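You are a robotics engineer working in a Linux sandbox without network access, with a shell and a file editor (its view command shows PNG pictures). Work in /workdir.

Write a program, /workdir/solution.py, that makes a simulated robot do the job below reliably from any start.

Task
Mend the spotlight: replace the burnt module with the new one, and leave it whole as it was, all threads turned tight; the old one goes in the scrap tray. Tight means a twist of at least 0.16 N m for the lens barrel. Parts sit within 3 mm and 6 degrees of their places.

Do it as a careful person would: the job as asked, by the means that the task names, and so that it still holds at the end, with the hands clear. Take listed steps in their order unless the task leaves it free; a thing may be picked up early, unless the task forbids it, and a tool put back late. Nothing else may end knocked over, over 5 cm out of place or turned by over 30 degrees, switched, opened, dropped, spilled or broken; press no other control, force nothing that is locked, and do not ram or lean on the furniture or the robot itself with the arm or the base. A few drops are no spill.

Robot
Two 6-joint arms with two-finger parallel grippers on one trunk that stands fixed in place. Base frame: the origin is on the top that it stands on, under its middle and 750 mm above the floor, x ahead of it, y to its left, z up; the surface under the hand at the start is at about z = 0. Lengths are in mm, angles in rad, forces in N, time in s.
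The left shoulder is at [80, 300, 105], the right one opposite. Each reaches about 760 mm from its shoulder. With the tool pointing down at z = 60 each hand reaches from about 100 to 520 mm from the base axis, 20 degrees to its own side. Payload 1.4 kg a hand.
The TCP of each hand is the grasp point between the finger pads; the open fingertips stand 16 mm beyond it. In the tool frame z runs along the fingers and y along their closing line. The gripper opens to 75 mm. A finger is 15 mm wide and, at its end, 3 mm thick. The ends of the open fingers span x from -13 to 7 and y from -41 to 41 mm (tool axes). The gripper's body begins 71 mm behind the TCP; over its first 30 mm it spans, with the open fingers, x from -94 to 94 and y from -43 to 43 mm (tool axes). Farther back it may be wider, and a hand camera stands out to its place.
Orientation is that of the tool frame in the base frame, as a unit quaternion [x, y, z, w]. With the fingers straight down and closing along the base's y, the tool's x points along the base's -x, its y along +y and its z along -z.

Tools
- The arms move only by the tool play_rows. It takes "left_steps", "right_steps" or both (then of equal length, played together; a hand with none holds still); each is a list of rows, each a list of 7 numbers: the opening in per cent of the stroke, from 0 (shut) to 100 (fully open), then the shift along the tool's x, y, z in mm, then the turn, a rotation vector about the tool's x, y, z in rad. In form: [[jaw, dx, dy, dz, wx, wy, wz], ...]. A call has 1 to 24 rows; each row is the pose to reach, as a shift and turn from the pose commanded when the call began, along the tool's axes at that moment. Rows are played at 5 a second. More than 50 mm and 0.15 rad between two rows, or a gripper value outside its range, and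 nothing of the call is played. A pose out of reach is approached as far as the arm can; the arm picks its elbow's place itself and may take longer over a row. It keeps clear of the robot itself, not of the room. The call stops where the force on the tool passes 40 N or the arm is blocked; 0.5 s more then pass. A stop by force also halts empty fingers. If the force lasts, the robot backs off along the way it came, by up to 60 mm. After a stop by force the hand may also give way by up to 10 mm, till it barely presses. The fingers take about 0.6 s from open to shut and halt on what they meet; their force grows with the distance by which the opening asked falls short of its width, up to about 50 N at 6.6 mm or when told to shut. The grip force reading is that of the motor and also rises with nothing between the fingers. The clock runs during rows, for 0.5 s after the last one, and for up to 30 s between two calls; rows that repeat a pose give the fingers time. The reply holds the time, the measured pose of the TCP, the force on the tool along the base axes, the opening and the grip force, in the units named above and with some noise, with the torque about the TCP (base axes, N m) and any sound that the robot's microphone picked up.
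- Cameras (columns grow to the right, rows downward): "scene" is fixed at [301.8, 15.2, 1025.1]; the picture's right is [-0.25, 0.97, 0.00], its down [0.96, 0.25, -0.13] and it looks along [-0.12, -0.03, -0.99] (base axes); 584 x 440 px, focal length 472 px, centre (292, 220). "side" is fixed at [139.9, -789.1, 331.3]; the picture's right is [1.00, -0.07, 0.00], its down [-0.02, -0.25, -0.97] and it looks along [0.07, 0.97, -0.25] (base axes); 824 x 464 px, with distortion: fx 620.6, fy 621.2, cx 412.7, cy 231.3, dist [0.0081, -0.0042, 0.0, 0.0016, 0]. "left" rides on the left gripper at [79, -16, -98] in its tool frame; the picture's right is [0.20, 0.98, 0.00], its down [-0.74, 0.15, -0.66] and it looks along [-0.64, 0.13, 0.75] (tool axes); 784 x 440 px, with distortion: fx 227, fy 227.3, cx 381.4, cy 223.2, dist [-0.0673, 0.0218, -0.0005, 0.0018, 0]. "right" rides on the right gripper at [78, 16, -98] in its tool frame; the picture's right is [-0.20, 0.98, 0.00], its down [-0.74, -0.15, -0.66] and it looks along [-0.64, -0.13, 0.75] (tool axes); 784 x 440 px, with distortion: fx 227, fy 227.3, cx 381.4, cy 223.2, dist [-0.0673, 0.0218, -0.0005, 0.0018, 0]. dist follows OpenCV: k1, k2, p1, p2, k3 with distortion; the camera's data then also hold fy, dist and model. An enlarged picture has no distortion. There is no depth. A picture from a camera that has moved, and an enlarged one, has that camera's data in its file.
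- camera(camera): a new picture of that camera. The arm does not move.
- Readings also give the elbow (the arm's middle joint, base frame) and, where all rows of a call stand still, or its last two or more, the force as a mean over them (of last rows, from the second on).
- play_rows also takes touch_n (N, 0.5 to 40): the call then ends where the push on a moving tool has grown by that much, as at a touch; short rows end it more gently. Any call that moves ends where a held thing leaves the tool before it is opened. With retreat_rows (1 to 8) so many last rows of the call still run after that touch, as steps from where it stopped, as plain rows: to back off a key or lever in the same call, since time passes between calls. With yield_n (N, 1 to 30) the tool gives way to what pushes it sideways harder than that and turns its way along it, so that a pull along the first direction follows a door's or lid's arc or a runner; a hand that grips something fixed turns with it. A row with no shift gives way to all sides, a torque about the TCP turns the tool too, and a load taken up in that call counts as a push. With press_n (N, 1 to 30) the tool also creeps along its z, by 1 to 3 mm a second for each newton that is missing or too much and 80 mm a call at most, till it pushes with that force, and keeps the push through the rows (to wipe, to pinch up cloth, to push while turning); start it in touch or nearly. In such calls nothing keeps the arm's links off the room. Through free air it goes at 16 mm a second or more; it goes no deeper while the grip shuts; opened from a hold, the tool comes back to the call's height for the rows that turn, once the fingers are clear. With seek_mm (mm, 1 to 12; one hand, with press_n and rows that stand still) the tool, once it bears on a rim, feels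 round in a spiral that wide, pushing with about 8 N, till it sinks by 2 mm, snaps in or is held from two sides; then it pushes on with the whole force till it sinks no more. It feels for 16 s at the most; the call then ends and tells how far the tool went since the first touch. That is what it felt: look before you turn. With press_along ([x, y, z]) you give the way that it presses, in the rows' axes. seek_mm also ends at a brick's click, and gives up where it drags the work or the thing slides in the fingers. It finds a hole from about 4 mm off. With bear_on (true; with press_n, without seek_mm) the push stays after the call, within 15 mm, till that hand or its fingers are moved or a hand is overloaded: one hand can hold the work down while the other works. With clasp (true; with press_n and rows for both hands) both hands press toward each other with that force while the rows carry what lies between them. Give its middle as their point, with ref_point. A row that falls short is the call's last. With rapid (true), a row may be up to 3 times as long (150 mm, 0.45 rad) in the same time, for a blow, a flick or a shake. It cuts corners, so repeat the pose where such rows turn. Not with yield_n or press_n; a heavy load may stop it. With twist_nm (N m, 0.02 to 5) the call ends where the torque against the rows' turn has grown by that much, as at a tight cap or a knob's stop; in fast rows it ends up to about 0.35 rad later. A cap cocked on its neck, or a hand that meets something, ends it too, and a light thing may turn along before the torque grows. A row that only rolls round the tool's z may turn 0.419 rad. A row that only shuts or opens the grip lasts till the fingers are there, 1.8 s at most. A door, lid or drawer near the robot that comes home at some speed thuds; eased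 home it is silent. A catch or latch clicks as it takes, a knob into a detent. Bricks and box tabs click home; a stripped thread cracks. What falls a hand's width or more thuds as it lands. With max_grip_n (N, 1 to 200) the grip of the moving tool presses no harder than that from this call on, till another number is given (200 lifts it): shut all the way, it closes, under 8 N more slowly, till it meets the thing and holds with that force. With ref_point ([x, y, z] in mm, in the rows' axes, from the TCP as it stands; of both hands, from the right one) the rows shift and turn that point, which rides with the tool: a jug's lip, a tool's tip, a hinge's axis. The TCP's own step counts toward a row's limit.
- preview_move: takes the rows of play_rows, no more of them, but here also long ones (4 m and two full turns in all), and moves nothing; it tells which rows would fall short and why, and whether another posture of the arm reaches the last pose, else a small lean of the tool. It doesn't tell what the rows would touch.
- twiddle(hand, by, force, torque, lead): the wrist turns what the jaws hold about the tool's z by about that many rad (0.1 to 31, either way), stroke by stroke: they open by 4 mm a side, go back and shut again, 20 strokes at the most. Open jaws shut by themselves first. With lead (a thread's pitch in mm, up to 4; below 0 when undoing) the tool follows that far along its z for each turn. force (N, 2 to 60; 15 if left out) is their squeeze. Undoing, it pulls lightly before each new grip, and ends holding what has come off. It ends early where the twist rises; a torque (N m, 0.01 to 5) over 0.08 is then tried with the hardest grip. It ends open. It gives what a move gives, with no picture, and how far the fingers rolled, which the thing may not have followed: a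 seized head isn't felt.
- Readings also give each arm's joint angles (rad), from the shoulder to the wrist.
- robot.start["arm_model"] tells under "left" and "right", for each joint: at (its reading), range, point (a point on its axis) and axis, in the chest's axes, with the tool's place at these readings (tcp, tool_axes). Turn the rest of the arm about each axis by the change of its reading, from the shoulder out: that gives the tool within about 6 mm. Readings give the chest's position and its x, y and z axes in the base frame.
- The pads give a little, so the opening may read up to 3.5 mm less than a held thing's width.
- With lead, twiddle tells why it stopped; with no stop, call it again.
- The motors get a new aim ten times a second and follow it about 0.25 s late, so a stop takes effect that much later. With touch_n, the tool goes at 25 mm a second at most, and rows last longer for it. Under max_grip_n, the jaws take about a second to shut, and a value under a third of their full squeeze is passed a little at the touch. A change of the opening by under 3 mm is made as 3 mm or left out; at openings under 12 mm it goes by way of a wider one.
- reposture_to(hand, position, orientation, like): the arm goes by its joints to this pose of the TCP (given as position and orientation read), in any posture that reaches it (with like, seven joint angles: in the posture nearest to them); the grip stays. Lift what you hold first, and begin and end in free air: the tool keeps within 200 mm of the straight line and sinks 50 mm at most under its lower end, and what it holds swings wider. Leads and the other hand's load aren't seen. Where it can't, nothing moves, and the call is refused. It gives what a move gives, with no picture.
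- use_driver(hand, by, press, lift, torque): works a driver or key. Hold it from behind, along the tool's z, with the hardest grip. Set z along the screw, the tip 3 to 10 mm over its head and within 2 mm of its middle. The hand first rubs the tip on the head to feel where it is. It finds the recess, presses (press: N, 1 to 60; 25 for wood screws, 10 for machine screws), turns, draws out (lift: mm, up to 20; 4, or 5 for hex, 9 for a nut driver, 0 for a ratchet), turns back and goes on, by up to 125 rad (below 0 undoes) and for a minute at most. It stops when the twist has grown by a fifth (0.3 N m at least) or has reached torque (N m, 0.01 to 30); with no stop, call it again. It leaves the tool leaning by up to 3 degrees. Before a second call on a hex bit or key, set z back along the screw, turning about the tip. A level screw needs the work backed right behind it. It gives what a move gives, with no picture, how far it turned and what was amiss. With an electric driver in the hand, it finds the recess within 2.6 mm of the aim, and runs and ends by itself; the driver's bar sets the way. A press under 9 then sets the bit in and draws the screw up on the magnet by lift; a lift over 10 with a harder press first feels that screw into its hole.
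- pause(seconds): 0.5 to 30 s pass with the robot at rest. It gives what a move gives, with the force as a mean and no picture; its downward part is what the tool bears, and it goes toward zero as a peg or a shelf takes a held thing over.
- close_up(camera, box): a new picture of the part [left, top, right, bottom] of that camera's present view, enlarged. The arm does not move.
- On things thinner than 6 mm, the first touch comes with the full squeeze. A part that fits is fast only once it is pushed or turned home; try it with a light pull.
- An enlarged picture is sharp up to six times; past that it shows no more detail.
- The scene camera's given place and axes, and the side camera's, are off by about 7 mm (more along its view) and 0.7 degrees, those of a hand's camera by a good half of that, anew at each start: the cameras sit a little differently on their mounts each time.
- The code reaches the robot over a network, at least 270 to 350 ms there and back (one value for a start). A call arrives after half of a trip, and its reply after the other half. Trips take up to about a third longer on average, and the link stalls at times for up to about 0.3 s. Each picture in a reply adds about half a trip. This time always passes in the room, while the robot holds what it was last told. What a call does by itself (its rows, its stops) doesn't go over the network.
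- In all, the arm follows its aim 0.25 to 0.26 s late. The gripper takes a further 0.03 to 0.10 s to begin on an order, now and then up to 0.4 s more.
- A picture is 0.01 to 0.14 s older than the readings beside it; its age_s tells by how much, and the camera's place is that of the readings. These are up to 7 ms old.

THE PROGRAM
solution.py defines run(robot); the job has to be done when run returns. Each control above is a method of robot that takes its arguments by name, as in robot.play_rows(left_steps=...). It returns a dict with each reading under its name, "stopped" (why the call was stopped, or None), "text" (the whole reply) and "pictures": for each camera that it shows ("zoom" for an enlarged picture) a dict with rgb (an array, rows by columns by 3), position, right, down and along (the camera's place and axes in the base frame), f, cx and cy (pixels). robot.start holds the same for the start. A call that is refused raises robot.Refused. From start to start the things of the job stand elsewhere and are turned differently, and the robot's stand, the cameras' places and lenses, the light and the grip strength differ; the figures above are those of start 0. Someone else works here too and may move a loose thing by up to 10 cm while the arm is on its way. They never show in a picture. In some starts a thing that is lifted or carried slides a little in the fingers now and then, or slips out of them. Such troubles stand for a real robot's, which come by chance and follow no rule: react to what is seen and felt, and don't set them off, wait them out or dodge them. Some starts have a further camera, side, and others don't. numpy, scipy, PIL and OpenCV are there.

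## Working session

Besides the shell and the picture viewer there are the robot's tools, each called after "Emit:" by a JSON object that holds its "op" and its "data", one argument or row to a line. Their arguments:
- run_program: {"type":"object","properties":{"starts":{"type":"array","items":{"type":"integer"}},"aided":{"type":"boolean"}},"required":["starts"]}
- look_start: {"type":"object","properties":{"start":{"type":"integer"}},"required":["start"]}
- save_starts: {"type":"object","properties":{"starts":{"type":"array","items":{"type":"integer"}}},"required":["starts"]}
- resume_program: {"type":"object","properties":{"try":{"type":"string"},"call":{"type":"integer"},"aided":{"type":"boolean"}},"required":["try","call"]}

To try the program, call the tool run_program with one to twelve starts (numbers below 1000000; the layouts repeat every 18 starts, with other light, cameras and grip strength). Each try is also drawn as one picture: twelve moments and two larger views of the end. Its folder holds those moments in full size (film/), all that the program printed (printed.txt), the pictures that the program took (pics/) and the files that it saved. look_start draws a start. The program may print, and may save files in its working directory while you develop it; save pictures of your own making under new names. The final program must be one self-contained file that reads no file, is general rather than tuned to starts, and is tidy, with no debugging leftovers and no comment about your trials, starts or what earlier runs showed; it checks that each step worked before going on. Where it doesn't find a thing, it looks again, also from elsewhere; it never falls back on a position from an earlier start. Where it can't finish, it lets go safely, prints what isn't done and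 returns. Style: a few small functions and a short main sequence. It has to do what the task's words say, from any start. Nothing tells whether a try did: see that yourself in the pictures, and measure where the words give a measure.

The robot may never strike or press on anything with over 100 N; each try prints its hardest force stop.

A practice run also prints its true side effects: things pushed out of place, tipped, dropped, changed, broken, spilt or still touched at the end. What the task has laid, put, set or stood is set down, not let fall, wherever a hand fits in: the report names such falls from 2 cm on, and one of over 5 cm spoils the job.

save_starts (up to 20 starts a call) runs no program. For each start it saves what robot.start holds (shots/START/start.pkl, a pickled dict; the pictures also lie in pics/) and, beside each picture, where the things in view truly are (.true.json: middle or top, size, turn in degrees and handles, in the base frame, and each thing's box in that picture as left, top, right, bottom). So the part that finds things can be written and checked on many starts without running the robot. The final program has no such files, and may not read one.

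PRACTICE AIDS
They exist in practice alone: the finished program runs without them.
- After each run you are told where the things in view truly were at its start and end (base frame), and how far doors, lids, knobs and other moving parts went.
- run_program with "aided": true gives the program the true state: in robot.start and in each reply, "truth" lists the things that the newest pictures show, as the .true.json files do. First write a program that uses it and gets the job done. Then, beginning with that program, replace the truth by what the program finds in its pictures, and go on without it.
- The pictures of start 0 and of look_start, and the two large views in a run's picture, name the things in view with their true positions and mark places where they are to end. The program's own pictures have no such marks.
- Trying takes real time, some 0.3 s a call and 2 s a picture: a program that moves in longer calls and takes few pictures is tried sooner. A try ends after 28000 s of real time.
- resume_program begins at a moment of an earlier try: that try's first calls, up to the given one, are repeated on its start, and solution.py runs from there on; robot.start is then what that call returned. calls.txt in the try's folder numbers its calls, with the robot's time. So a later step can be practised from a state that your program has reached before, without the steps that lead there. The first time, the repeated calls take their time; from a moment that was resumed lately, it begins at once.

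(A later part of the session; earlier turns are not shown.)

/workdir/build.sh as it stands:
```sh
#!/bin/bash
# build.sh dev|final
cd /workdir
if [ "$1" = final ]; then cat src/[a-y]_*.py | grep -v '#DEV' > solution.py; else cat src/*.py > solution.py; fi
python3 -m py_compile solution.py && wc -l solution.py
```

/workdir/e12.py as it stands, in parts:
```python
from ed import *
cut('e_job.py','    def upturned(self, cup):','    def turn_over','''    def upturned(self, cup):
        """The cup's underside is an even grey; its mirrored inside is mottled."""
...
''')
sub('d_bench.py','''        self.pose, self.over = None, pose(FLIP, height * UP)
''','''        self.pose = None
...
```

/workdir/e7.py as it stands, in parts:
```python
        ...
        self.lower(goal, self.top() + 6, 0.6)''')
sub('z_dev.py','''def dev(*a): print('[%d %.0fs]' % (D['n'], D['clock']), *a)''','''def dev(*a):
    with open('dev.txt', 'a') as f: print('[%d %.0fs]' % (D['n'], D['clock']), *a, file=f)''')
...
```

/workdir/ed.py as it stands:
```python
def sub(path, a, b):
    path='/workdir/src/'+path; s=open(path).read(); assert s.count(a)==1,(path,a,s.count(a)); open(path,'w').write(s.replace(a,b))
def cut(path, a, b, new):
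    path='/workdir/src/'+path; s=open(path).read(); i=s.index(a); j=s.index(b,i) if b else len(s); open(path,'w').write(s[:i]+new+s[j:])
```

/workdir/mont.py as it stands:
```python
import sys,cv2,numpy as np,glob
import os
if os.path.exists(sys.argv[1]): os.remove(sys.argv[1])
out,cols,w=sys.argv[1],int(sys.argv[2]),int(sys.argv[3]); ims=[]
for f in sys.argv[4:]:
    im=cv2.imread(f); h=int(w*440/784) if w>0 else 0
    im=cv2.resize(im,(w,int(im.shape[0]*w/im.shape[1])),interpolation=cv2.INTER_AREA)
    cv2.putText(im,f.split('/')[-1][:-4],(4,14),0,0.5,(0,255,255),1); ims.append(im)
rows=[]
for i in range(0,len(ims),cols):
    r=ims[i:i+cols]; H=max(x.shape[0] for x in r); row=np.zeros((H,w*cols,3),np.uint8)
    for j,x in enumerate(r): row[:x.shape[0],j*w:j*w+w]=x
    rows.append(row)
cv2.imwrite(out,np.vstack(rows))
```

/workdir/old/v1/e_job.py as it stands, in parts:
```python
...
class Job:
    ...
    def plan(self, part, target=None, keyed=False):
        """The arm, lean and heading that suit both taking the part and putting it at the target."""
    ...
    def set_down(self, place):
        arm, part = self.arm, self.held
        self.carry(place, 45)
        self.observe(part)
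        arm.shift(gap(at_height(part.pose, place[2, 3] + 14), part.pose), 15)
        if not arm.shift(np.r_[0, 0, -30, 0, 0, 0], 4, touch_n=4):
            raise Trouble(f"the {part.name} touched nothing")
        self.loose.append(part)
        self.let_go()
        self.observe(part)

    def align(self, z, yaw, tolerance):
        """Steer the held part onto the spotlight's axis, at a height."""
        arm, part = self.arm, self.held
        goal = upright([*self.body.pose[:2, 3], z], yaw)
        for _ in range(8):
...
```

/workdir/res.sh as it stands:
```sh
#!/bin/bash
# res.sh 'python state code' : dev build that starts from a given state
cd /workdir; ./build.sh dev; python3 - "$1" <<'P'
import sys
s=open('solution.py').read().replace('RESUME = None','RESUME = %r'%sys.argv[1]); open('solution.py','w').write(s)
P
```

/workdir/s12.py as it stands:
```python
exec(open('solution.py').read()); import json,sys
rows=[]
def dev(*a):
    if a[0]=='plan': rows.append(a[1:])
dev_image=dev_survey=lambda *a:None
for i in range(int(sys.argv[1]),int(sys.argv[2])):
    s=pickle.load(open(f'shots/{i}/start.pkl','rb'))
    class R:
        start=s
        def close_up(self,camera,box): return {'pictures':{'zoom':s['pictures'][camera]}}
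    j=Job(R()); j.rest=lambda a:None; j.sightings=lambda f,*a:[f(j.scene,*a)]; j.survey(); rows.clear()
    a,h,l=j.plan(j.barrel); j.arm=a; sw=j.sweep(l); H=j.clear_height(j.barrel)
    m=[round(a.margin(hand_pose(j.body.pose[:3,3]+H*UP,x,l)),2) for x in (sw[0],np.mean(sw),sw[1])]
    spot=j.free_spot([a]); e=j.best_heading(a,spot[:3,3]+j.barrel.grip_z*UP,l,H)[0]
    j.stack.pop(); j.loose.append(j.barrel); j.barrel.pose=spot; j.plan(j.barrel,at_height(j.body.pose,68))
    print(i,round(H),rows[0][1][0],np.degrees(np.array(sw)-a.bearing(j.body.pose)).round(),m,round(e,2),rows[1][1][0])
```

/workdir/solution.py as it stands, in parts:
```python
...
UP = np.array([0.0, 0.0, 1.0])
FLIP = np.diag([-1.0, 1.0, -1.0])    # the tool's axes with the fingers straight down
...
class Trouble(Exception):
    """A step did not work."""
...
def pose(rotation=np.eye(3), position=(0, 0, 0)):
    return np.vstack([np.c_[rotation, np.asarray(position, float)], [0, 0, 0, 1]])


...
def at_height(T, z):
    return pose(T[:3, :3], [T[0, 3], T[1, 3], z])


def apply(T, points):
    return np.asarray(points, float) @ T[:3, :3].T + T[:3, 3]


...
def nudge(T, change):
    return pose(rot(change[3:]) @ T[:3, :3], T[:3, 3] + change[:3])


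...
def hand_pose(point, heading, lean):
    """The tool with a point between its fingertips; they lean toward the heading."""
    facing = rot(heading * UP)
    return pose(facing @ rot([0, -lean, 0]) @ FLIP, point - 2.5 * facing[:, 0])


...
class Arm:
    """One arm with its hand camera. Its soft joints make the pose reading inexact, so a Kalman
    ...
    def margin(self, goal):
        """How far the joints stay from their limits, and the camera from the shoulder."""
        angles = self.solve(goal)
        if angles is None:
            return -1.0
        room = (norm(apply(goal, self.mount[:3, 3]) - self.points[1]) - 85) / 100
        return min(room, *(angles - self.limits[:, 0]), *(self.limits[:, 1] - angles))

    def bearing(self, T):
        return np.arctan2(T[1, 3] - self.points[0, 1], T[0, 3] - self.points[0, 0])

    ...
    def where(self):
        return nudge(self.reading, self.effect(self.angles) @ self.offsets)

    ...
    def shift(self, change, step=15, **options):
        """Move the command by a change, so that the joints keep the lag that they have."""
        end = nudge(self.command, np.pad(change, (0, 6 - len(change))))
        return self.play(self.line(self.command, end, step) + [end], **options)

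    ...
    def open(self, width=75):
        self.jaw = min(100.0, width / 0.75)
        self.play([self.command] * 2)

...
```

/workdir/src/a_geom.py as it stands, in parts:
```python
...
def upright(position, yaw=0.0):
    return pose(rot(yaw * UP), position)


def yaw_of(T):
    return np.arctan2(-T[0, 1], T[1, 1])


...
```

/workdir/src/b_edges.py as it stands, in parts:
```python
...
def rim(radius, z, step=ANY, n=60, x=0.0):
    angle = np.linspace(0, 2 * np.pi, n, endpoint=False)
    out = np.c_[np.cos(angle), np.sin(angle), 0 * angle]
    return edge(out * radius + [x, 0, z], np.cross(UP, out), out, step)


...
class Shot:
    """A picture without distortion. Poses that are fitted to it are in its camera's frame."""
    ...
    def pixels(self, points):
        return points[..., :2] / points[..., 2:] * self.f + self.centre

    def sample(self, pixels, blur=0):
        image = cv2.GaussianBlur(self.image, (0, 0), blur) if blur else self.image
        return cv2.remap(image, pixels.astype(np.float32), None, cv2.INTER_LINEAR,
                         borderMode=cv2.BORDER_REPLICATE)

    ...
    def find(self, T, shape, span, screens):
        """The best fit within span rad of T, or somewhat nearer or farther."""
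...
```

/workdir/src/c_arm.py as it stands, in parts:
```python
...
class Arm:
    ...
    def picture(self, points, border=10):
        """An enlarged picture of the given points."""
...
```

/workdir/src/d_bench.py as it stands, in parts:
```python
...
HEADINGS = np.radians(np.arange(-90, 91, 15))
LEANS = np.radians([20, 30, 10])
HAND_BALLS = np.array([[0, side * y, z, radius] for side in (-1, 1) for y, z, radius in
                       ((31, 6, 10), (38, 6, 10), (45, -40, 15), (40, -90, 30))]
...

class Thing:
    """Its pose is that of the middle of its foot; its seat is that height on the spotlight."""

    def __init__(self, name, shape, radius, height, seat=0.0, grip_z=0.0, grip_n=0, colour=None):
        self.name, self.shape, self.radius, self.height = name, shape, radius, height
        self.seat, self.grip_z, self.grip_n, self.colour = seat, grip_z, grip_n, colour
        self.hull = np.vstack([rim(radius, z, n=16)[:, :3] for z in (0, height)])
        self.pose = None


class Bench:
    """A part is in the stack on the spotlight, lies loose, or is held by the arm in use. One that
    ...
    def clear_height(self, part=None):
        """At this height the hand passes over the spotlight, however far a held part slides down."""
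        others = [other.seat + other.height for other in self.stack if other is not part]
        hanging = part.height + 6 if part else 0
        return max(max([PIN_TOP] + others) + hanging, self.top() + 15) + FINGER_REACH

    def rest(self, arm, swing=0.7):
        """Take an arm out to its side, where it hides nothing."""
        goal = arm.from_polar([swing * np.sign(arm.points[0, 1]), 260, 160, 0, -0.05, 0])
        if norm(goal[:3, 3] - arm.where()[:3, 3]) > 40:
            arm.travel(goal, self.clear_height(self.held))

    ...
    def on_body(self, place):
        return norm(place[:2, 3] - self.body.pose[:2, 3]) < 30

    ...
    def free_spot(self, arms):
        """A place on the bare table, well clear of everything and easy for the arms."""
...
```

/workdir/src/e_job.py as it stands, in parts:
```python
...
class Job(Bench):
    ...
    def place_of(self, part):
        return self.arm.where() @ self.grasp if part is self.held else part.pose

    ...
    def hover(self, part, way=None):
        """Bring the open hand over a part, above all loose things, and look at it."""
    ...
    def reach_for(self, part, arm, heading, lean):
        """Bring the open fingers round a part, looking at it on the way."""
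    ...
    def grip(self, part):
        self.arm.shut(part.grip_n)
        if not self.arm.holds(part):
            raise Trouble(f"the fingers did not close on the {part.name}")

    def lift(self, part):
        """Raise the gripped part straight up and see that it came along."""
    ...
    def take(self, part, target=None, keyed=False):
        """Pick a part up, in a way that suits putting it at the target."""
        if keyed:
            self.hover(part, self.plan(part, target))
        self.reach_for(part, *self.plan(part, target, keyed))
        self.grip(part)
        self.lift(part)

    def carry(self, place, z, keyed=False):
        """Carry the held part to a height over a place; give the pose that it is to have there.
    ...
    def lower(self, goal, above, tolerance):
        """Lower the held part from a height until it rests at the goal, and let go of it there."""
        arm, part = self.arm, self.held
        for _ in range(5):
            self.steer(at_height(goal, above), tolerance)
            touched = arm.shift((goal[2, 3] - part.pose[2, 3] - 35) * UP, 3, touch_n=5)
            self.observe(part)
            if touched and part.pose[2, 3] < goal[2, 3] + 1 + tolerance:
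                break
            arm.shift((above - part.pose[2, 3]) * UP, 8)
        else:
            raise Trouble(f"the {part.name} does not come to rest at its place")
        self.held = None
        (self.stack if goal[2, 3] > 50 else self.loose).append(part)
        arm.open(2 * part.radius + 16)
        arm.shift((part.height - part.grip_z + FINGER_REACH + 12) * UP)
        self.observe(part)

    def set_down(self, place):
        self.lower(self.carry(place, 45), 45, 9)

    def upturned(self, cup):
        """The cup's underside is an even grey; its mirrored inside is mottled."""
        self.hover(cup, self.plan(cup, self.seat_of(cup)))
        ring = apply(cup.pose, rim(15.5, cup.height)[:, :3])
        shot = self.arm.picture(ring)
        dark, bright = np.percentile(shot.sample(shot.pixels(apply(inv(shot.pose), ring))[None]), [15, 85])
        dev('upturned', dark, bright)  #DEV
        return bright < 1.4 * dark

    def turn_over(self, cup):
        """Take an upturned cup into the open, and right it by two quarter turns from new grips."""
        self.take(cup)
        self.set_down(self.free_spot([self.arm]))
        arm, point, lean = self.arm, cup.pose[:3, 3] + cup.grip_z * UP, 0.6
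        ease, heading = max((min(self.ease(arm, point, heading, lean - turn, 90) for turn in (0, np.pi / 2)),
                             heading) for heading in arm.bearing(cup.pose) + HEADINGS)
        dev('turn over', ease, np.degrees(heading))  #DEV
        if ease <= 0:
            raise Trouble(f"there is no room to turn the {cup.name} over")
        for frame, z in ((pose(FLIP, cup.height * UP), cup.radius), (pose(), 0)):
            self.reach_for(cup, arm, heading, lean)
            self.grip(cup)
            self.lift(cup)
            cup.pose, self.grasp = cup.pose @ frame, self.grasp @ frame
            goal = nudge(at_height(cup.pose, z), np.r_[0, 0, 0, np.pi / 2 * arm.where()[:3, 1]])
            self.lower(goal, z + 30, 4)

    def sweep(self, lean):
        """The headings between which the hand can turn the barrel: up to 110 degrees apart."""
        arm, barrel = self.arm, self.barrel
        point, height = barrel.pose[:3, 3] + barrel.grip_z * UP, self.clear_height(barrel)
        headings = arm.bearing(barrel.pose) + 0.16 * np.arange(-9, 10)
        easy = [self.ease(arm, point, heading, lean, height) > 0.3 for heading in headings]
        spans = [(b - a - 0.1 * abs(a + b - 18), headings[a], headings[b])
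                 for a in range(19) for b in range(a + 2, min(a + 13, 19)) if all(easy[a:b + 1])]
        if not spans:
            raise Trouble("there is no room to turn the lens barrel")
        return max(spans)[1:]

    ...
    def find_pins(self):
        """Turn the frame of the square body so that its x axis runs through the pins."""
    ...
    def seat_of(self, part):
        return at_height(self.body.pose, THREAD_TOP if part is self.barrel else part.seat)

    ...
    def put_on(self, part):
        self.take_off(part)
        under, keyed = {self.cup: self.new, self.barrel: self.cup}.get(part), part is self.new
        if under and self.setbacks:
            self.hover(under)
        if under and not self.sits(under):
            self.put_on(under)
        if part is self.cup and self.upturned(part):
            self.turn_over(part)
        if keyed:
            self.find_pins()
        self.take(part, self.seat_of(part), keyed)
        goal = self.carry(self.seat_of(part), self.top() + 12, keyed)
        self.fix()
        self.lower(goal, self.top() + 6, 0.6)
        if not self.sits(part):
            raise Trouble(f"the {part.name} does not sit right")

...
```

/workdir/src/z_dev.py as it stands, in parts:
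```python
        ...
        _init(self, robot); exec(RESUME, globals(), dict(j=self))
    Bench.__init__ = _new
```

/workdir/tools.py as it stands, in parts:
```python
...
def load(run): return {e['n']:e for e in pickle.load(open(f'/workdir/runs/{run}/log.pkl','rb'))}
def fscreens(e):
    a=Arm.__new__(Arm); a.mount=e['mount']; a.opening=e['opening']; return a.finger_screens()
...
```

View /workdir/v/a.png

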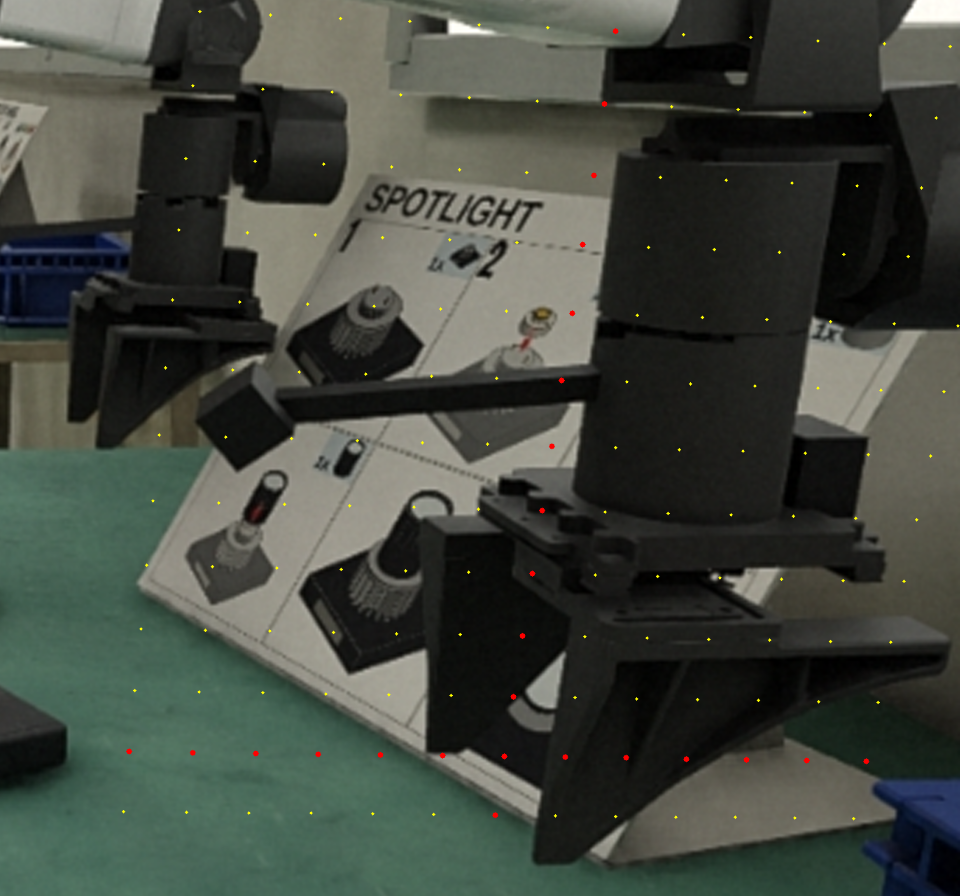

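```bash
cd /workdir && cat > e13.py <<'E'
from ed import *
cut('d_bench.py','HAND_BALLS =','\n\nclass Thing','''FINGER_BALLS = [(0, 31, 6, 10), (0, 38, 6, 10), (0, 45, -40, 15), (-45, 40, -35, 13), (-90, 42, -50, 12)]
HAND_BALLS = np.array([(x, side * y, z, radius) for side in (-1, 1)
                       for x, y, z, radius in FINGER_BALLS + [(0, 40, -90, 30)]]
                      + [(45, 0, -95, 25), (80, 0, -95, 28), (0, 0, -160, 38), (-70, 0, -165, 35)])
''')
sub('e_job.py','''        self.held = None
        (self.stack if goal[2, 3] > 50 else self.loose).append(part)
''','''        self.let_go()

    def let_go(self):
        """Open the fingers, draw them up clear of the part, and see that it stays."""
        arm, part, self.held = self.arm, self.held, None
        (self.stack if self.on_body(part.pose) else self.loose).append(part)
''')
cut('e_job.py','    def turn_over','    def sweep','''    def turn_over(self, cup):
        """Take an upturned cup into the open, and right it by two quarter turns from new grips.
        The hand tips it most of the way each time, and its weight does the rest."""
        self.take(cup)
        self.set_down(self.free_spot([self.arm]))
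        arm, point, height = self.arm, apply(cup.pose, cup.grip_z * UP), self.clear_height(cup) - 25
        ease, heading = max((min(self.ease(arm, point, heading, lean, height) for lean in (0.66, -0.52)),
                             heading) for heading in arm.bearing(cup.pose) + HEADINGS)
        dev('turn over', ease, np.degrees(heading))  #DEV
        if ease <= 0:
            raise Trouble(f"there is no room to turn the {cup.name} over")
        for frame, z in ((pose(FLIP, cup.height * UP), cup.radius), (pose(), 0)):
            self.reach_for(cup, arm, heading, 0.66)
            self.grip(cup)
            self.lift(cup)
            hinge = np.r_[0, 0, 0, arm.where()[:3, 1]]
            arm.shift(1.18 * hinge)
            arm.shift(-60 * UP, 3, touch_n=5)
            cup.pose = at_height(nudge(self.place_of(cup) @ frame, (np.pi / 2 - 1.18) * hinge), z)
            self.let_go()

''')
E
python3 e13.py; ./res.sh 'j.stack=[j.new]; j.loose=[j.burnt,j.barrel,j.cup]'; cat > s14.py <<'E'
exec(open('solution.py').read().split('RESUME =')[0])
s=pickle.load(open('shots/0/start.pkl','rb'))
class R: start=s
a=Arm(R(),'right')
for l in (-30,38):
 for sw in (0,45,60,75,90):
  print(l,sw,[[round(float(a.margin(hand_pose(a.points[0]*[1,1,0]+[r,0,z],np.radians(sw),np.radians(l)))),2) for z in (22,90,112,137)] for r in (230,280,340,390)])
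E
python3 s14.py; sed -i "1s/.*/exec(open('solution.py').read().split('RESUME =')[0]); import json,sys/" s12.py; (python3 s12.py 0 6 & python3 s12.py 6 12 & python3 s12.py 12 18; wait) | sort -n; awk '$2>366 && $2<380' runs/028_start119/calls.txt
```

```text
1275 solution.py
-30 0 [[0.17, -0.06, -0.14, -0.24], [0.05, -0.18, -0.26, -0.36], [-0.18, -0.45, -0.6, -1.0], [-1.0, -1.0, -1.0, -1.0]]
-30 45 [[0.28, 0.03, -0.05, -0.14], [0.19, -0.05, -0.13, -0.22], [0.02, -0.21, -0.3, -0.41], [-0.23, -1.0, -1.0, -1.0]]
-30 60 [[0.36, 0.11, 0.02, -0.07], [0.29, 0.05, -0.03, -0.13], [0.16, -0.07, -0.15, -0.26], [-0.01, -0.27, -0.39, -1.0]]
-30 75 [[0.46, 0.19, 0.11, 0.01], [0.41, 0.17, 0.08, -0.01], [0.32, 0.09, 0.01, -0.09], [0.2, -0.03, -0.12, -0.23]]
-30 90 [[0.57, 0.29, 0.2, 0.1], [0.56, 0.3, 0.21, 0.12], [0.5, 0.26, 0.18, 0.08], [0.42, 0.19, 0.11, 0.01]]
38 0 [[0.17, 0.04, 0.1, 0.23], [0.45, 0.53, 0.57, 0.65], [0.66, 0.85, 0.92, 0.91], [0.85, 1.03, 1.03, 0.93]]
38 45 [[0.47, 0.5, 0.55, 0.5], [0.62, 0.79, 0.7, 0.6], [0.83, 0.84, 0.75, 0.65], [1.02, 0.84, 0.76, 0.66]]
38 60 [[0.58, 0.52, 0.43, 0.33], [0.74, 0.6, 0.51, 0.41], [0.89, 0.64, 0.56, 0.46], [0.89, 0.63, 0.54, 0.44]]
38 75 [[0.43, 0.34, 0.25, 0.15], [0.5, 0.4, 0.31, 0.21], [0.56, 0.41, 0.32, 0.23], [0.59, 0.37, 0.29, 0.19]]
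38 90 [[0.12, 0.12, 0.09, -0.01], [0.18, 0.18, 0.11, 0.02], [0.23, 0.18, 0.09, -0.01], [0.26, 0.11, 0.02, -0.08]]
0 189 (0.57, 'left', -60, 20) [-55.  55.] [0.13, 0.31, 0.13] 0.97 (0.63, 'left', -45, 20)
1 189 (0.66, 'right', 67, 20) [-55.  55.] [0.12, 0.28, 0.12] 0.53 (0.26, 'right', 95, 20)
2 189 (0.51, 'right', 39, 20) [-55.  55.] [0.06, 0.26, 0.06] 1.0 (0.74, 'right', 60, 20)
3 189 (0.67, 'right', 30, 20) [-55.  55.] [0.08, 0.23, 0.08] 1.0 (0.69, 'right', 14, 20)
4 189 (0.67, 'right', 19, 20) [-55.  55.] [0.11, 0.27, 0.11] 1.0 (0.72, 'right', 57, 20)
5 189 (0.58, 'right', 70, 20) [-37.  64.] [0.23, 0.3, 0.08] 1.0 (0.67, 'right', 42, 20)
6 189 (0.59, 'right', 46, 20) [-55.  55.] [0.14, 0.31, 0.14] 1.0 (0.74, 'right', 0, 20)
7 189 (0.54, 'right', 29, 20) [-55.  55.] [0.1, 0.29, 0.1] 1.0 (0.75, 'right', 56, 20)
8 189 (0.56, 'right', 43, 20) [-55.  55.] [0.12, 0.31, 0.12] 1.0 (0.62, 'right', 71, 20)
9 189 (0.65, 'right', 60, 20) [-55.  55.] [0.12, 0.28, 0.12] 0.97 (0.64, 'left', -64, 20)
10 189 (0.54, 'right', 36, 20) [-55.  55.] [0.11, 0.3, 0.11] 1.0 (0.63, 'right', 62, 20)
11 189 (0.56, 'left', -62, 20) [-55.  55.] [0.12, 0.31, 0.12] 1.0 (0.57, 'left', -40, 20)
12 189 (0.57, 'left', -44, 20) [-55.  55.] [0.13, 0.31, 0.13] 1.0 (0.65, 'left', -16, 20)
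13 189 (0.57, 'right', 36, 20) [-55.  55.] [0.13, 0.31, 0.13] 1.0 (0.7, 'right', 8, 20)
14 189 (0.62, 'left', -59, 20) [-55.  55.] [0.14, 0.3, 0.14] 1.0 (0.62, 'left', -37, 20)
15 189 (0.55, 'right', 26, 20) [-55.  55.] [0.11, 0.3, 0.11] 1.0 (0.67, 'right', 55, 20)
16 189 (0.5, 'left', -40, 20) [-46.  46.] [0.09, 0.24, 0.09] 1.0 (0.61, 'left', -64, 20)
17 189 (0.58, 'left', -46, 20) [-55.  55.] [0.13, 0.31, 0.13] 1.0 (0.62, 'left', -71, 20)
194 367.4 s play_rows
195 368.8 s play_rows
196 369.1 s close_up
197 374.9 s play_rows
198 376.8 s play_rows
199 377.1 s close_up
200 379.8 s play_rows
```

```bash
cd /workdir && python3 - <<'E'
from ed import *
sub('e_job.py','''        arm, point, height = self.arm, apply(cup.pose, cup.grip_z * UP), self.clear_height(cup) - 25
        ease, heading = max((min(self.ease(arm, point, heading, lean, height) for lean in (0.66, -0.52)),
''','''        arm, point = self.arm, apply(cup.pose, cup.grip_z * UP)
        ease, heading = max((min(self.ease(arm, point, heading, lean, 110) for lean in (0.66, -0.52)),
''')
sub('z_dev.py','''    Bench.__init__ = _new
''','''    Bench.__init__ = _new
    _attempt = Job.attempt
    def _skip(self, step, part):
        self.skip = getattr(self, 'skip', 0) - 1
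        return self.skip >= 0 or _attempt(self, step, part)
    Job.attempt = _skip
''')
E
./res.sh 'j.stack=[j.new]; j.loose=[j.burnt,j.barrel,j.cup]; j.skip=4'
```

```text
1280 solution.py
```

Emit:
{"op": "resume_program", "data": {
  "try": "028_start119",
  "call": 198,
  "aided": true
}}

```text
start 119: the program ran to its end; ended at 839 s after 232 calls; force stops 0; side effects: none; picture: runs/029_start119/film.png
truly, at the start (base frame, mm): spotlight body middle [214.0, 9.0, 41.0], turned -105.0 degrees; new module middle [383.0, -103.0, 9.0], turned -104.0 degrees; reflector cup middle [214.0, 9.0, 96.0], turned -105.0 degrees; lens barrel middle [214.0, 9.0, 91.0], turned -105.0 degrees; burnt module middle [214.0, 9.0, 83.0], turned -105.0 degrees; scrap top [305.0, 190.0, 4.0], turned -87.0 degrees; scrap tray middle [305.0, 190.0, 14.0], turned -87.0 degrees; leaflet middle [602.0, 56.0, 133.0], turned -99.0 degrees; blue tote middle [675.0, -500.0, 50.0], turned -91.0 degrees
truly, at the end (base frame, mm): spotlight body middle [214.0, 9.0, 41.0], turned -105.0 degrees; new module middle [214.0, 9.0, 83.0], turned -104.0 degrees; reflector cup middle [214.0, 9.0, 96.0], turned -138.0 degrees; lens barrel middle [214.0, 9.0, 91.0], turned -147.0 degrees; burnt module middle [307.0, 201.0, 13.0], turned -71.0 degrees; scrap top [303.0, 198.0, 4.0], turned -91.0 degrees; scrap tray middle [303.0, 198.0, 14.0], turned -91.0 degrees; blue tote middle [675.0, -500.0, 50.0], turned -91.0 degrees
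Setback: something is in the way of the left hand
```

```bash
cd /workdir && n=$(grep -n 'turn over' runs/029_start119/dev.txt | head -1 | cut -d: -f1); sed -n "$n,\$p" runs/029_start119/dev.txt | grep -v "find \|plan" | cut -c1-190 | head -48; grep -n "turn over\|upturned\|TROUBLE\|STEP" runs/029_start119/dev.txt
```

```text
[17 482s] turn over 0.22165880934692855 -60.930817661985714
[17 484s]    play l 2  p [298.4 358.5  44. ] lag [4.8 1.  5.1] [ 0.2 -1.2 -0.1] F [0.0, 0.4, -0.6] Mz 0.01 open 62.2
[17 489s]    play l 23  p [302.5 362.7  89. ] lag [ 1.8  1.2 -1.9] [-0.7 -0.4 -0.3] F [1.3, -0.1, 0.4] Mz 0.03 open 62.2
[18 489s] see reflector cup 1.00 [ 1.   2.6 -2.3] [-0.8 -0.4  0. ]  TRUE [310.0, 356.0] yaw 110.0 tilt 180 z 0.0
[18 493s]    play l 14  p [304.3 366.   40.7] lag [ 2.3  0.6 -1.5] [-0.8 -0.7 -0.4] F [1.3, -0.6, 0.5] Mz 0.01 open 62.2
[19 493s] see reflector cup 0.97 [-0.3 -1.5 -0.3] [-0.  0.  0.]  TRUE [310.0, 356.0] yaw 110.0 tilt 180 z 0.0
[19 496s]    play l 6  p [304.9 365.5  20.6] lag [ 2.4 -0.7 -1.3] [-0.9 -0.4 -0.5] F [-0.4, -0.1, 0.8] Mz 0.03 open 62.2
[20 496s] see reflector cup 0.97 [-0.5 -0.8  0.1] [-0. -0.  0.]  TRUE [310.0, 356.0] yaw 110.0 tilt 180 z 0.0
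[20 498s]    play l 4  p [304.4 364.   16.9] lag [ 2.8 -1.2 -1.2] [-1.  -0.4 -0.3] F [-0.5, 0.1, 0.3] Mz 0.0 open 62.2
[20 499s]    play l 2  p [303.4 363.7  16.3] lag [ 2.4 -0.3 -0. ] [-0.4 -0.4 -0.2] F [0.2, 0.5, -0.3] Mz 0.02 open 62.2
[20 502s]    play l 2 {'max_grip_n': 8} p [303.6 363.7  16.2] lag [ 2.2 -0.3  0.1] [-0.5 -0.2 -0.3] F [0.3, 0.1, -0.7] Mz 0.0 open 39.0
[20 503s]    play l 4  p [299.7 360.7  37. ] lag [3.8 3.  4.6] [ 0.3 -0.9 -0.3] F [-0.2, 1.5, 0.4] Mz 0.01 open 39.0
[21 503s] see reflector cup 0.97 [-0.6 -1.2  0.4] [ 0.   0.1 -0. ]  TRUE [305.0, 352.0] yaw 110.0 tilt 179 z 21.0
[21 507s]    play l 12  p [297.8 367.6  40.1] lag [3.3 2.  2.3] [ 0.8 -0.2 -0.5] F [-1.7, 0.4, -0.5] Mz -0.03 open 39.0
[21 510s]    play l 22 {'touch_n': 5} p [297.7 368.7  30.4] lag [  3.3   1.  -47.9] [ 0.3 -0.4 -0.3] F [-0.6, 0.0, 0.0] Mz 0.03 open 39.0 stopped in row 8 (left hand): the force on the tool 
[21 511s]    play l 2  p [297.6 368.5  30.4] lag [0.1 0.2 0. ] [-0.1 -0.1 -0.2] F [-0.4, -0.2, 0.3] Mz -0.03 open 56.0
[21 512s]    play l 3  p [297.3 367.7  54.7] lag [0.9 0.9 5.4] [-0.2 -0.7 -0.1] F [1.7, -0.2, 0.0] Mz -0.04 open 56.0
[22 512s] see reflector cup 0.79 [ 4.8 -7.9  1.1] [-1.5 -1.3 -0.1]  TRUE [302.0, 362.0] yaw 30.0 tilt 90 z -5.0
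[22 515s]    play l 2  p [296.9 367.8  55.2] lag [1.3 0.8 4.9] [-0.2 -1.  -0.1] F [-0.5, -0.3, -0.9] Mz 0.0 open 62.0
[22 519s]    play l 17  p [304.1 361.6  88.8] lag [-2.  -1.1 -1.8] [-0.8  0.2  0. ] F [1.0, 0.2, 1.1] Mz 0.02 open 62.0
[23 519s] see reflector cup 0.71 [ 1.2  1.5 -7.1] [-0.8 -0.5 -1.5]  TRUE [302.0, 362.0] yaw 30.0 tilt 90 z -5.0
[23 524s]    play l 15  p [292.3 379.9  38.5] lag [-1.2 -0.6 -1.7] [-0.9 -0.3  0. ] F [0.2, 0.3, 1.4] Mz -0.01 open 62.0
[24 524s] see reflector cup 0.70 [ 0.9 -5.3 -1.6] [1.1 1.  2. ]  TRUE [302.0, 362.0] yaw 30.0 tilt 90 z -5.0
[25 524s] see reflector cup 0.79 [-0.4 -4.1 -0.2] [-0.8  0.2  0.3]  TRUE [302.0, 362.0] yaw 30.0 tilt 90 z -5.0
[25 528s]    play l 7  p [293.7 379.7  16.8] lag [-2.4 -3.1 -0.8] [-1.2  0.3  0.1] F [0.2, 1.1, 0.4] Mz -0.02 open 62.0
[26 528s] see reflector cup 0.91 [ 1.9 -2.9 -1. ] [2.8 1.4 2.4]  TRUE [302.0, 362.0] yaw 30.0 tilt 90 z -5.0
[26 531s]    play l 6  p [293.1 374.   13.8] lag [-1.6 -2.8 -0.7] [-1.   0.1  0.3] F [-0.6, 1.2, 0.8] Mz -0.01 open 62.0
[26 532s]    play l 2  p [293.6 373.5  13.7] lag [-1.3 -0.9 -0.3] [-0.6  0.2  0.2] F [0.9, 1.5, 0.3] Mz 0.01 open 62.0
[26 535s]    play l 2 {'max_grip_n': 8} p [293.2 373.3  13.4] lag [-0.9 -0.7  0.1] [-0.5  0.1  0.2] F [-0.6, 0.5, -1.0] Mz 0.0 open 38.5
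[26 537s]    play l 6  p [291.1 371.9  55.4] lag [2.  1.4 4.2] [ 0.2 -0.7 -0.1] F [0.0, 0.2, -0.6] Mz -0.02 open 38.5
[27 537s] see reflector cup 0.68 [0.2 0.4 0.5] [-1.2 -0.9  1.8]  TRUE [299.0, 361.0] yaw 27.0 tilt 90 z 36.0
[28 537s] see reflector cup 0.72 [ 1.   1.  -0.1] [ 0.2 -0.3  4.3]  TRUE [299.0, 361.0] yaw 27.0 tilt 90 z 36.0
[28 542s]    play l 12  p [290.3 378.6  58.7] lag [-0.   0.6  1.1] [0.1 0.2 0.2] F [-1.8, 0.6, -0.4] Mz -0.01 open 38.5
[28 546s]    play l 22 {'touch_n': 5} p [292.6 378.5  27. ] lag [ -2.9   0.7 -27.1] [0.2 0.5 0.1] F [0.9, -0.3, 0.8] Mz 0.03 open 38.5 stopped in row 15 (left hand): the force on the tool ch
[28 548s]    play l 2  p [292.6 378.3  27.2] lag [ 0.   0.2 -0.2] [0. 0. 0.] F [1.4, -0.2, -0.3] Mz -0.01 open 55.5
[28 549s]    play l 3  p [287.4 378.9  51.5] lag [ 5.7 -0.5  5.3] [-0.3 -1.3  0. ] F [-0.1, 0.8, -0.8] Mz -0.05 open 55.5
[29 549s] see reflector cup 0.87 [-2.6 -2.3  0.9] [-3.3  1.  -0.1]  TRUE [299.0, 364.0] yaw -47.0 tilt 0 z 0.0
[29 551s]    play l 2  p [287.6 378.8  51.5] lag [ 5.5 -0.4  5.3] [-0.3 -1.3  0. ] F [-0.5, 0.9, -0.4] Mz 0.01 open 61.5
[29 557s]    play l 24  p [290.8 368.8 122.6] lag [ 1.8 -0.1  0.8] [-0.1 -1.  -0. ] F [0.9, 0.6, 0.4] Mz 0.0 open 61.5
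[29 558s]    play l 4  p [291.  368.6  88.5] lag [ 1.9  0.  -1.3] [-0.2 -0.4  0.2] F [0.7, -0.3, 1.1] Mz 0.0 open 61.5
[30 558s] see reflector cup 0.97 [-0.8  2.6 -3.4] [ 1.4 -0.8 -0.1]  TRUE [299.0, 364.0] yaw -47.0 tilt 0 z 0.0
[30 562s]    play l 13  p [292.6 369.6  44.7] lag [ 0.7  0.4 -2.8] [-0.6 -0.3  0.4] F [0.1, 0.4, -0.1] Mz -0.02 open 61.5
[31 562s] see reflector cup 0.93 [ 0.1 -1.1 -0.1] [-0.   0.1  0. ]  TRUE [299.0, 364.0] yaw -47.0 tilt 0 z 0.0
[31 565s]    play l 7  p [292.4 369.5  23.9] lag [ 0.3 -0.2 -3.3] [-0.9 -0.1  0.5] F [0.4, 0.0, 1.4] Mz 0.01 open 61.5
[32 565s] see reflector cup 0.98 [-0.3 -1.3  0.1] [ 0.1  0.  -0. ]  TRUE [299.0, 364.0] yaw -47.0 tilt 0 z 0.0
[32 567s]    play l 5  p [291.5 368.4  17.3] lag [ 1.  -0.8 -1. ] [-0.9 -0.5  0.3] F [-1.2, -0.3, 0.3] Mz 0.0 open 61.5
[32 569s]    play l 3  p [291.7 368.4  17.6] lag [ 1.3 -1.2  0.2] [-0.8 -0.6  0.1] F [-0.1, 0.7, 0.9] Mz 0.0 open 61.5
[32 570s]    play l 2  p [291.8 368.   17.6] lag [ 1.6 -1.1  1.5] [-0.8 -0.7  0. ] F [0.3, -0.1, 0.1] Mz 0.0 open 61.5
1:[0 0s] STEP put_on reflector cup
14:[3 393s] upturned 155.34446868896484 204.49865036010743
28:[6 417s] TROUBLE something is in the way of the left hand
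47:[10 446s] upturned 129.5734977722168 145.65355224609374
70:[17 482s] turn over 0.22165880934692855 -60.930817661985714
147:[38 602s] STEP screw_on lens barrel
276:[63 829s] STEP scrap burnt module
```

```bash
cd /workdir && sed -n 8,30p runs/029_start119/dev.txt | cut -c1-200; grep -n "plan" runs/029_start119/dev.txt | head -4;  python3 mont.py v/a.png 3 600 runs/029_start119/p00[456].jpg runs/029_start119/p02[347].jpg
```

```text
[0 381s]    play l 2  p [251.6 469.6 163.5] lag [-0.1  0.  -0.1] [0. 0. 0.] F [-1.0, 0.6, -0.5] Mz 0.0 open 75.0
[1 381s] mount left [  89.68  -18.25 -102.18] [0.37, 0.39, 0.36, 0.39, 0.48, 0.99, 0.99]
[1 384s]    play l 2  p [251.7 469.5 163.5] lag [-0.2  0.1 -0.1] [0. 0. 0.] F [-0.2, 0.2, -0.3] Mz -0.02 open 63.0
[1 389s]    play l 24  p [280.3 210.6 123.6] lag [-0.9  0.3 -0.1] [ 0.4 -0.1  0.1] F [-0.2, -0.3, 0.0] Mz 0.01 open 63.0
[1 393s]    play l 13  p [215.2 118.4  90.3] lag [-1.1  2.  -2.7] [ 0.7 -0.3  0.2] F [-0.3, -0.2, 0.6] Mz 0.01 open 63.0
[2 393s] see reflector cup 0.98 [  0.2 -10.7   2.9] [-0.2 -2.5 -1.4]  TRUE [215.0, 122.0] yaw -27.0 tilt 180 z 0.0
[3 393s] upturned 155.34446868896484 204.49865036010743
[3 393s] plan reflector cup [(0.22, 'left', -110, 30), (0.11, 'left', -125, 30), (0.06, 'left', -95, 20)]
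[3 395s]    play l 2  p [215.1 118.6  90.2] lag [-1.   1.8 -2.6] [ 0.7 -0.3  0.2] F [-1.2, -0.5, -0.5] Mz -0.01 open 63.0
[3 401s]    play l 24  p [216.7 114.9 121.3] lag [ 0.2 -0.8  2.2] [-0.3  0.3 -0.2] F [-1.2, 0.4, 0.6] Mz 0.09 open 63.0
[3 403s]    play l 5  p [217.1 114.   91.5] lag [-0.  -0.4 -3.9] [-0.1  0.3 -0.2] F [-0.7, 0.0, 0.7] Mz 0.01 open 63.0
[4 403s] see reflector cup 1.00 [ 6.8  1.1 -0.9] [-1.4 -0.7  1.4]  TRUE [215.0, 122.0] yaw -27.0 tilt 180 z 0.0
[4 407s]    play l 13  p [223.5 114.2  46.2] lag [-0.8  0.8 -2.5] [-0.3  0.7 -0.3] F [0.2, -0.3, 0.2] Mz 0.0 open 63.0
[5 407s] see reflector cup 1.00 [-2.6  1.1 -0.7] [ 0.2 -0.1  0. ]  TRUE [215.0, 122.0] yaw -27.0 tilt 180 z 0.0
[5 409s]    play l 6  p [221.5 111.3  31.6] lag [-2.3  5.8 -6.9] [1.1 1.2 0.3] F [-0.2, -0.2, 1.2] Mz -0.01 open 63.0
[6 409s] see reflector cup 1.00 [-1.7 -0.2 -0.2] [ 0.1  0.1 -2. ]  TRUE [215.0, 122.0] yaw -27.0 tilt 180 z 0.0
[6 412s]    play l 8  p [221.  109.2  26.4] lag [ -4.9  12.7 -10.2] [3.5 1.5 1. ] F [0.0, -1.5, 3.3] Mz -0.03 open 63.0
[6 414s]    play l 5  p [220.9 110.   25.8] lag [ -6.7  16.8 -12. ] [4.9 1.6 1.5] F [0.0, -0.2, 4.0] Mz -0.09 open 62.8
[6 416s]    play l 5  p [220.6 110.4  25.6] lag [ -8.2  20.7 -13.7] [6.1 1.7 2. ] F [-0.7, -2.0, 5.5] Mz -0.11 open 62.8
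[6 417s]    play l 5  p [220.3 110.3  25.1] lag [ -9.4  24.8 -15. ] [7.1 1.9 2.3] F [0.5, -3.3, 5.0] Mz -0.09 open 62.8
[6 417s] TROUBLE something is in the way of the left hand
[6 420s]    play l 2  p [219.  112.6  24.1] lag [ -8.1  22.5 -14. ] [6.2 1.9 2.1] F [-0.7, -2.5, 4.9] Mz -0.13 open 75.0
[6 426s]    play l 24  p [297.2 355.9 123.5] lag [1.9 1.5 0. ] [0.2 0.4 0.9] F [0.7, -0.3, 0.0] Mz -0.02 open 75.0
7:[0 0s] plan reflector cup [(0.29, 'left', 41, 20), (0.15, 'right', 40, 20), (0.03, 'left', 41, 10)]
15:[3 393s] plan reflector cup [(0.22, 'left', -110, 30), (0.11, 'left', -125, 30), (0.06, 'left', -95, 20)]
43:[8 439s] plan reflector cup [(0.5, 'left', -109, 20), (0.47, 'left', 41, 20), (0.19, 'left', 41, 10)]
48:[10 446s] plan reflector cup [(0.49, 'left', -108, 20), (0.47, 'left', 42, 20), (0.31, 'right', 40, 20)]
```

View /workdir/v/a.png

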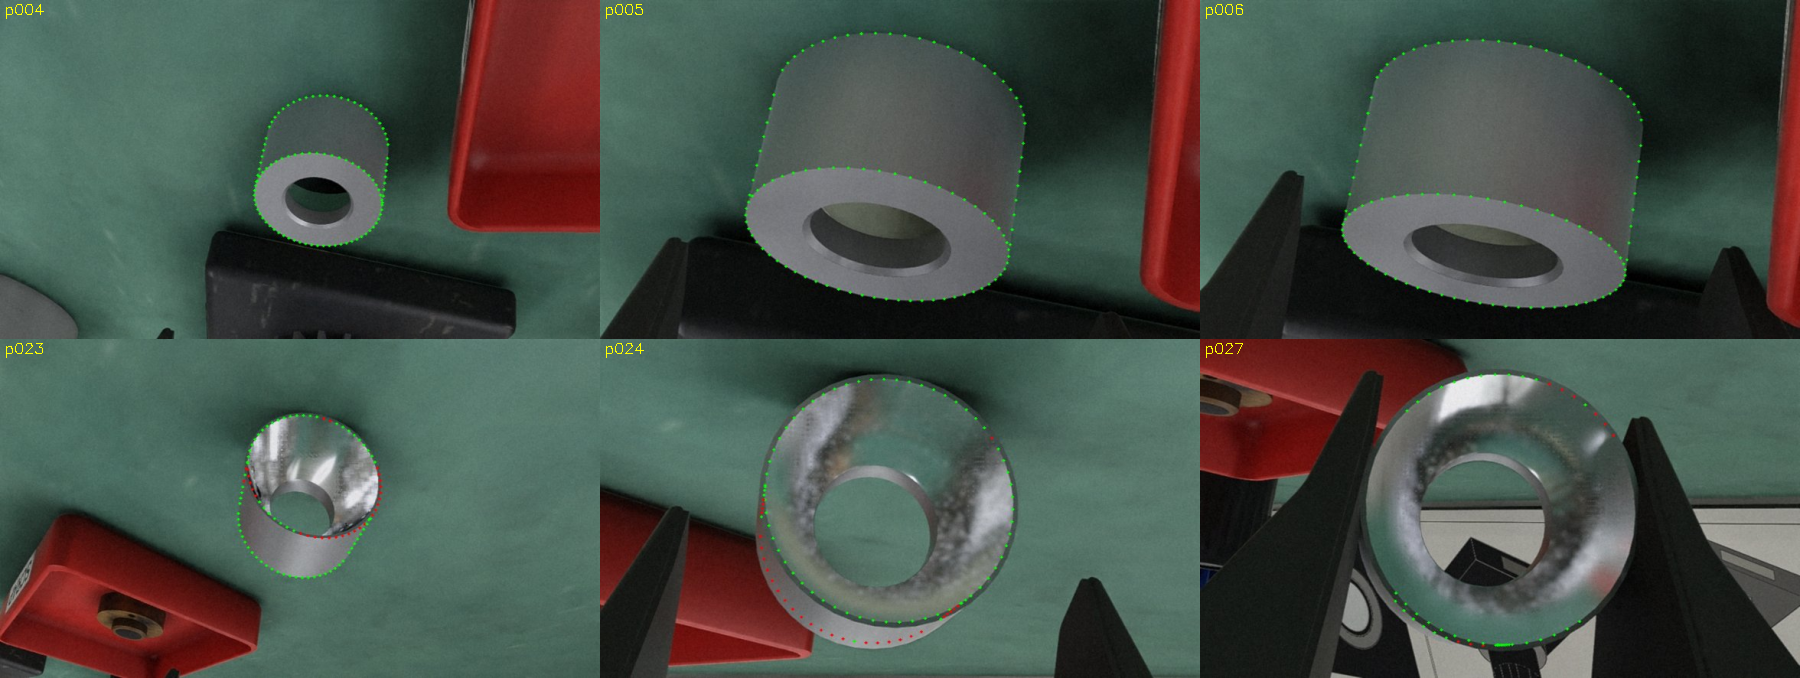

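```bash
cd /workdir && cat > e14.py <<'E'
from ed import *
cut('e_job.py','    def upturned(self, cup):','        self.set_down(self.free_spot([self.arm]))\n        arm, point =','''    def upturned(self, cup):
        """The cup's underside is an even grey; its mirrored inside is mottled."""
        ring = apply(cup.pose, rim(15.5, cup.height)[:, :3])
        shot = self.arm.picture(ring)
        greys = shot.sample(shot.pixels(apply(inv(shot.pose), ring))[None]).mean(-1)
        dev('upturned', np.percentile(greys, 85) / np.percentile(greys, 15))  #DEV
        return np.percentile(greys, 85) < 1.55 * np.percentile(greys, 15)

    def turn_over(self, cup):
        """Put the held cup in the open, and right it by two quarter turns from new grips.
        The hand tips it most of the way each time, and its weight does the rest."""
''')
sub('e_job.py','''        if part is self.cup and self.upturned(part):
            self.turn_over(part)
        if keyed:
            self.find_pins()
        self.take(part, self.seat_of(part), keyed)
''','''        if keyed:
            self.find_pins()
        self.take(part, self.seat_of(part), keyed)
        if part is self.cup and self.upturned(part):
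            self.turn_over(part)
            raise Trouble(f"the {part.name} was upside down")
''')
sub('e_job.py','''        if keyed:
            self.hover(part, self.plan(part, target))
''','''        if keyed:
            place = part.pose[:3, 3]
            self.hover(part, self.plan(part, target))
            part.pose = upright(place, yaw_of(part.pose))
''')
E
python3 e14.py; ./build.sh dev; cat > s18.py <<'E'
exec(open('/workdir/tools.py').read())
out={0:[],1:[]}
def mottle(s,T):
    face=s.sample(s.pixels(apply(T, rim(15.5, 22.2)[:, :3]))[None])[0].mean(1)
    lo,hi=np.percentile(face,[15,85]); return round(float(hi/lo),2)
for run in sorted(glob.glob('runs/02[5689]_start*')):
    L=load(run[5:]); lines=[l for l in open(run+'/dev.txt') if 'see reflector cup' in l and ' at [' not in l and 'TRUE' in l and 12<float(l.split()[-1])<32 and float(l.split()[5])>0.8]
    for l in lines:
        e=L[int(l[1:].split()[0])]; s=Shot(e['pic']); s.pose=e['where']@e['mount']; t=e['truth']['reflector cup']; scr=fscreens(e)
        T,sh=s.find(inv(s.pose)@upright(e['where'][:3,3]-22*UP),cup_shape,0.15,scr)
        out[int(t['tilt']>90)].append((mottle(s,T),round(float(sh),2)))
print(sorted(out[0])[:12],len(out[0]),sorted(out[1]))
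E
python3 s18.py
```

```text
1281 solution.py
[(2.13, 0.97), (2.17, 1.0), (2.29, 0.89), (2.67, 0.85), (2.82, 0.98), (2.85, 0.82), (2.88, 1.0), (2.97, 0.89), (3.07, 1.0), (3.13, 1.0), (3.15, 0.98), (3.16, 0.98)] 23 [(1.15, 1.0), (1.23, 0.98), (1.31, 0.99), (1.35, 0.96), (1.6, 0.95)]
```

```bash
cd /workdir && python3 - <<'E'
s=open('s18.py').read()
s=s.replace("lo,hi=np.percentile(face,[15,85]); return round(float(hi/lo),2)","return round(float(abs(np.diff(np.log(face+5))).mean()),3)").replace("12<float(l.split()[-1])<32","12<float(l.split()[-1])<62")
open('s18.py','w').write(s)
E
python3 s18.py
```

```text
[(0.256, 0.97), (0.257, 1.0), (0.261, 1.0), (0.263, 1.0), (0.263, 1.0), (0.271, 1.0), (0.273, 0.95), (0.277, 1.0), (0.282, 0.94), (0.284, 0.89), (0.288, 0.81), (0.295, 0.97)] 43 [(0.016, 0.98), (0.018, 1.0), (0.024, 0.99), (0.025, 0.96), (0.028, 0.95), (0.041, 0.95), (0.043, 0.92)]
```

```bash
cd /workdir && python3 - <<'E'
from ed import *
sub('e_job.py','''        greys = shot.sample(shot.pixels(apply(inv(shot.pose), ring))[None]).mean(-1)
        dev('upturned', np.percentile(greys, 85) / np.percentile(greys, 15))  #DEV
        return np.percentile(greys, 85) < 1.55 * np.percentile(greys, 15)
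''','''        greys = shot.sample(shot.pixels(apply(inv(shot.pose), ring))[None]).mean(-1)
        dev('upturned', abs(np.diff(np.log(greys + 5))).mean())  #DEV
        return abs(np.diff(np.log(greys + 5))).mean() < 0.11
''')
E
./build.sh dev
```

```text
1281 solution.py
```

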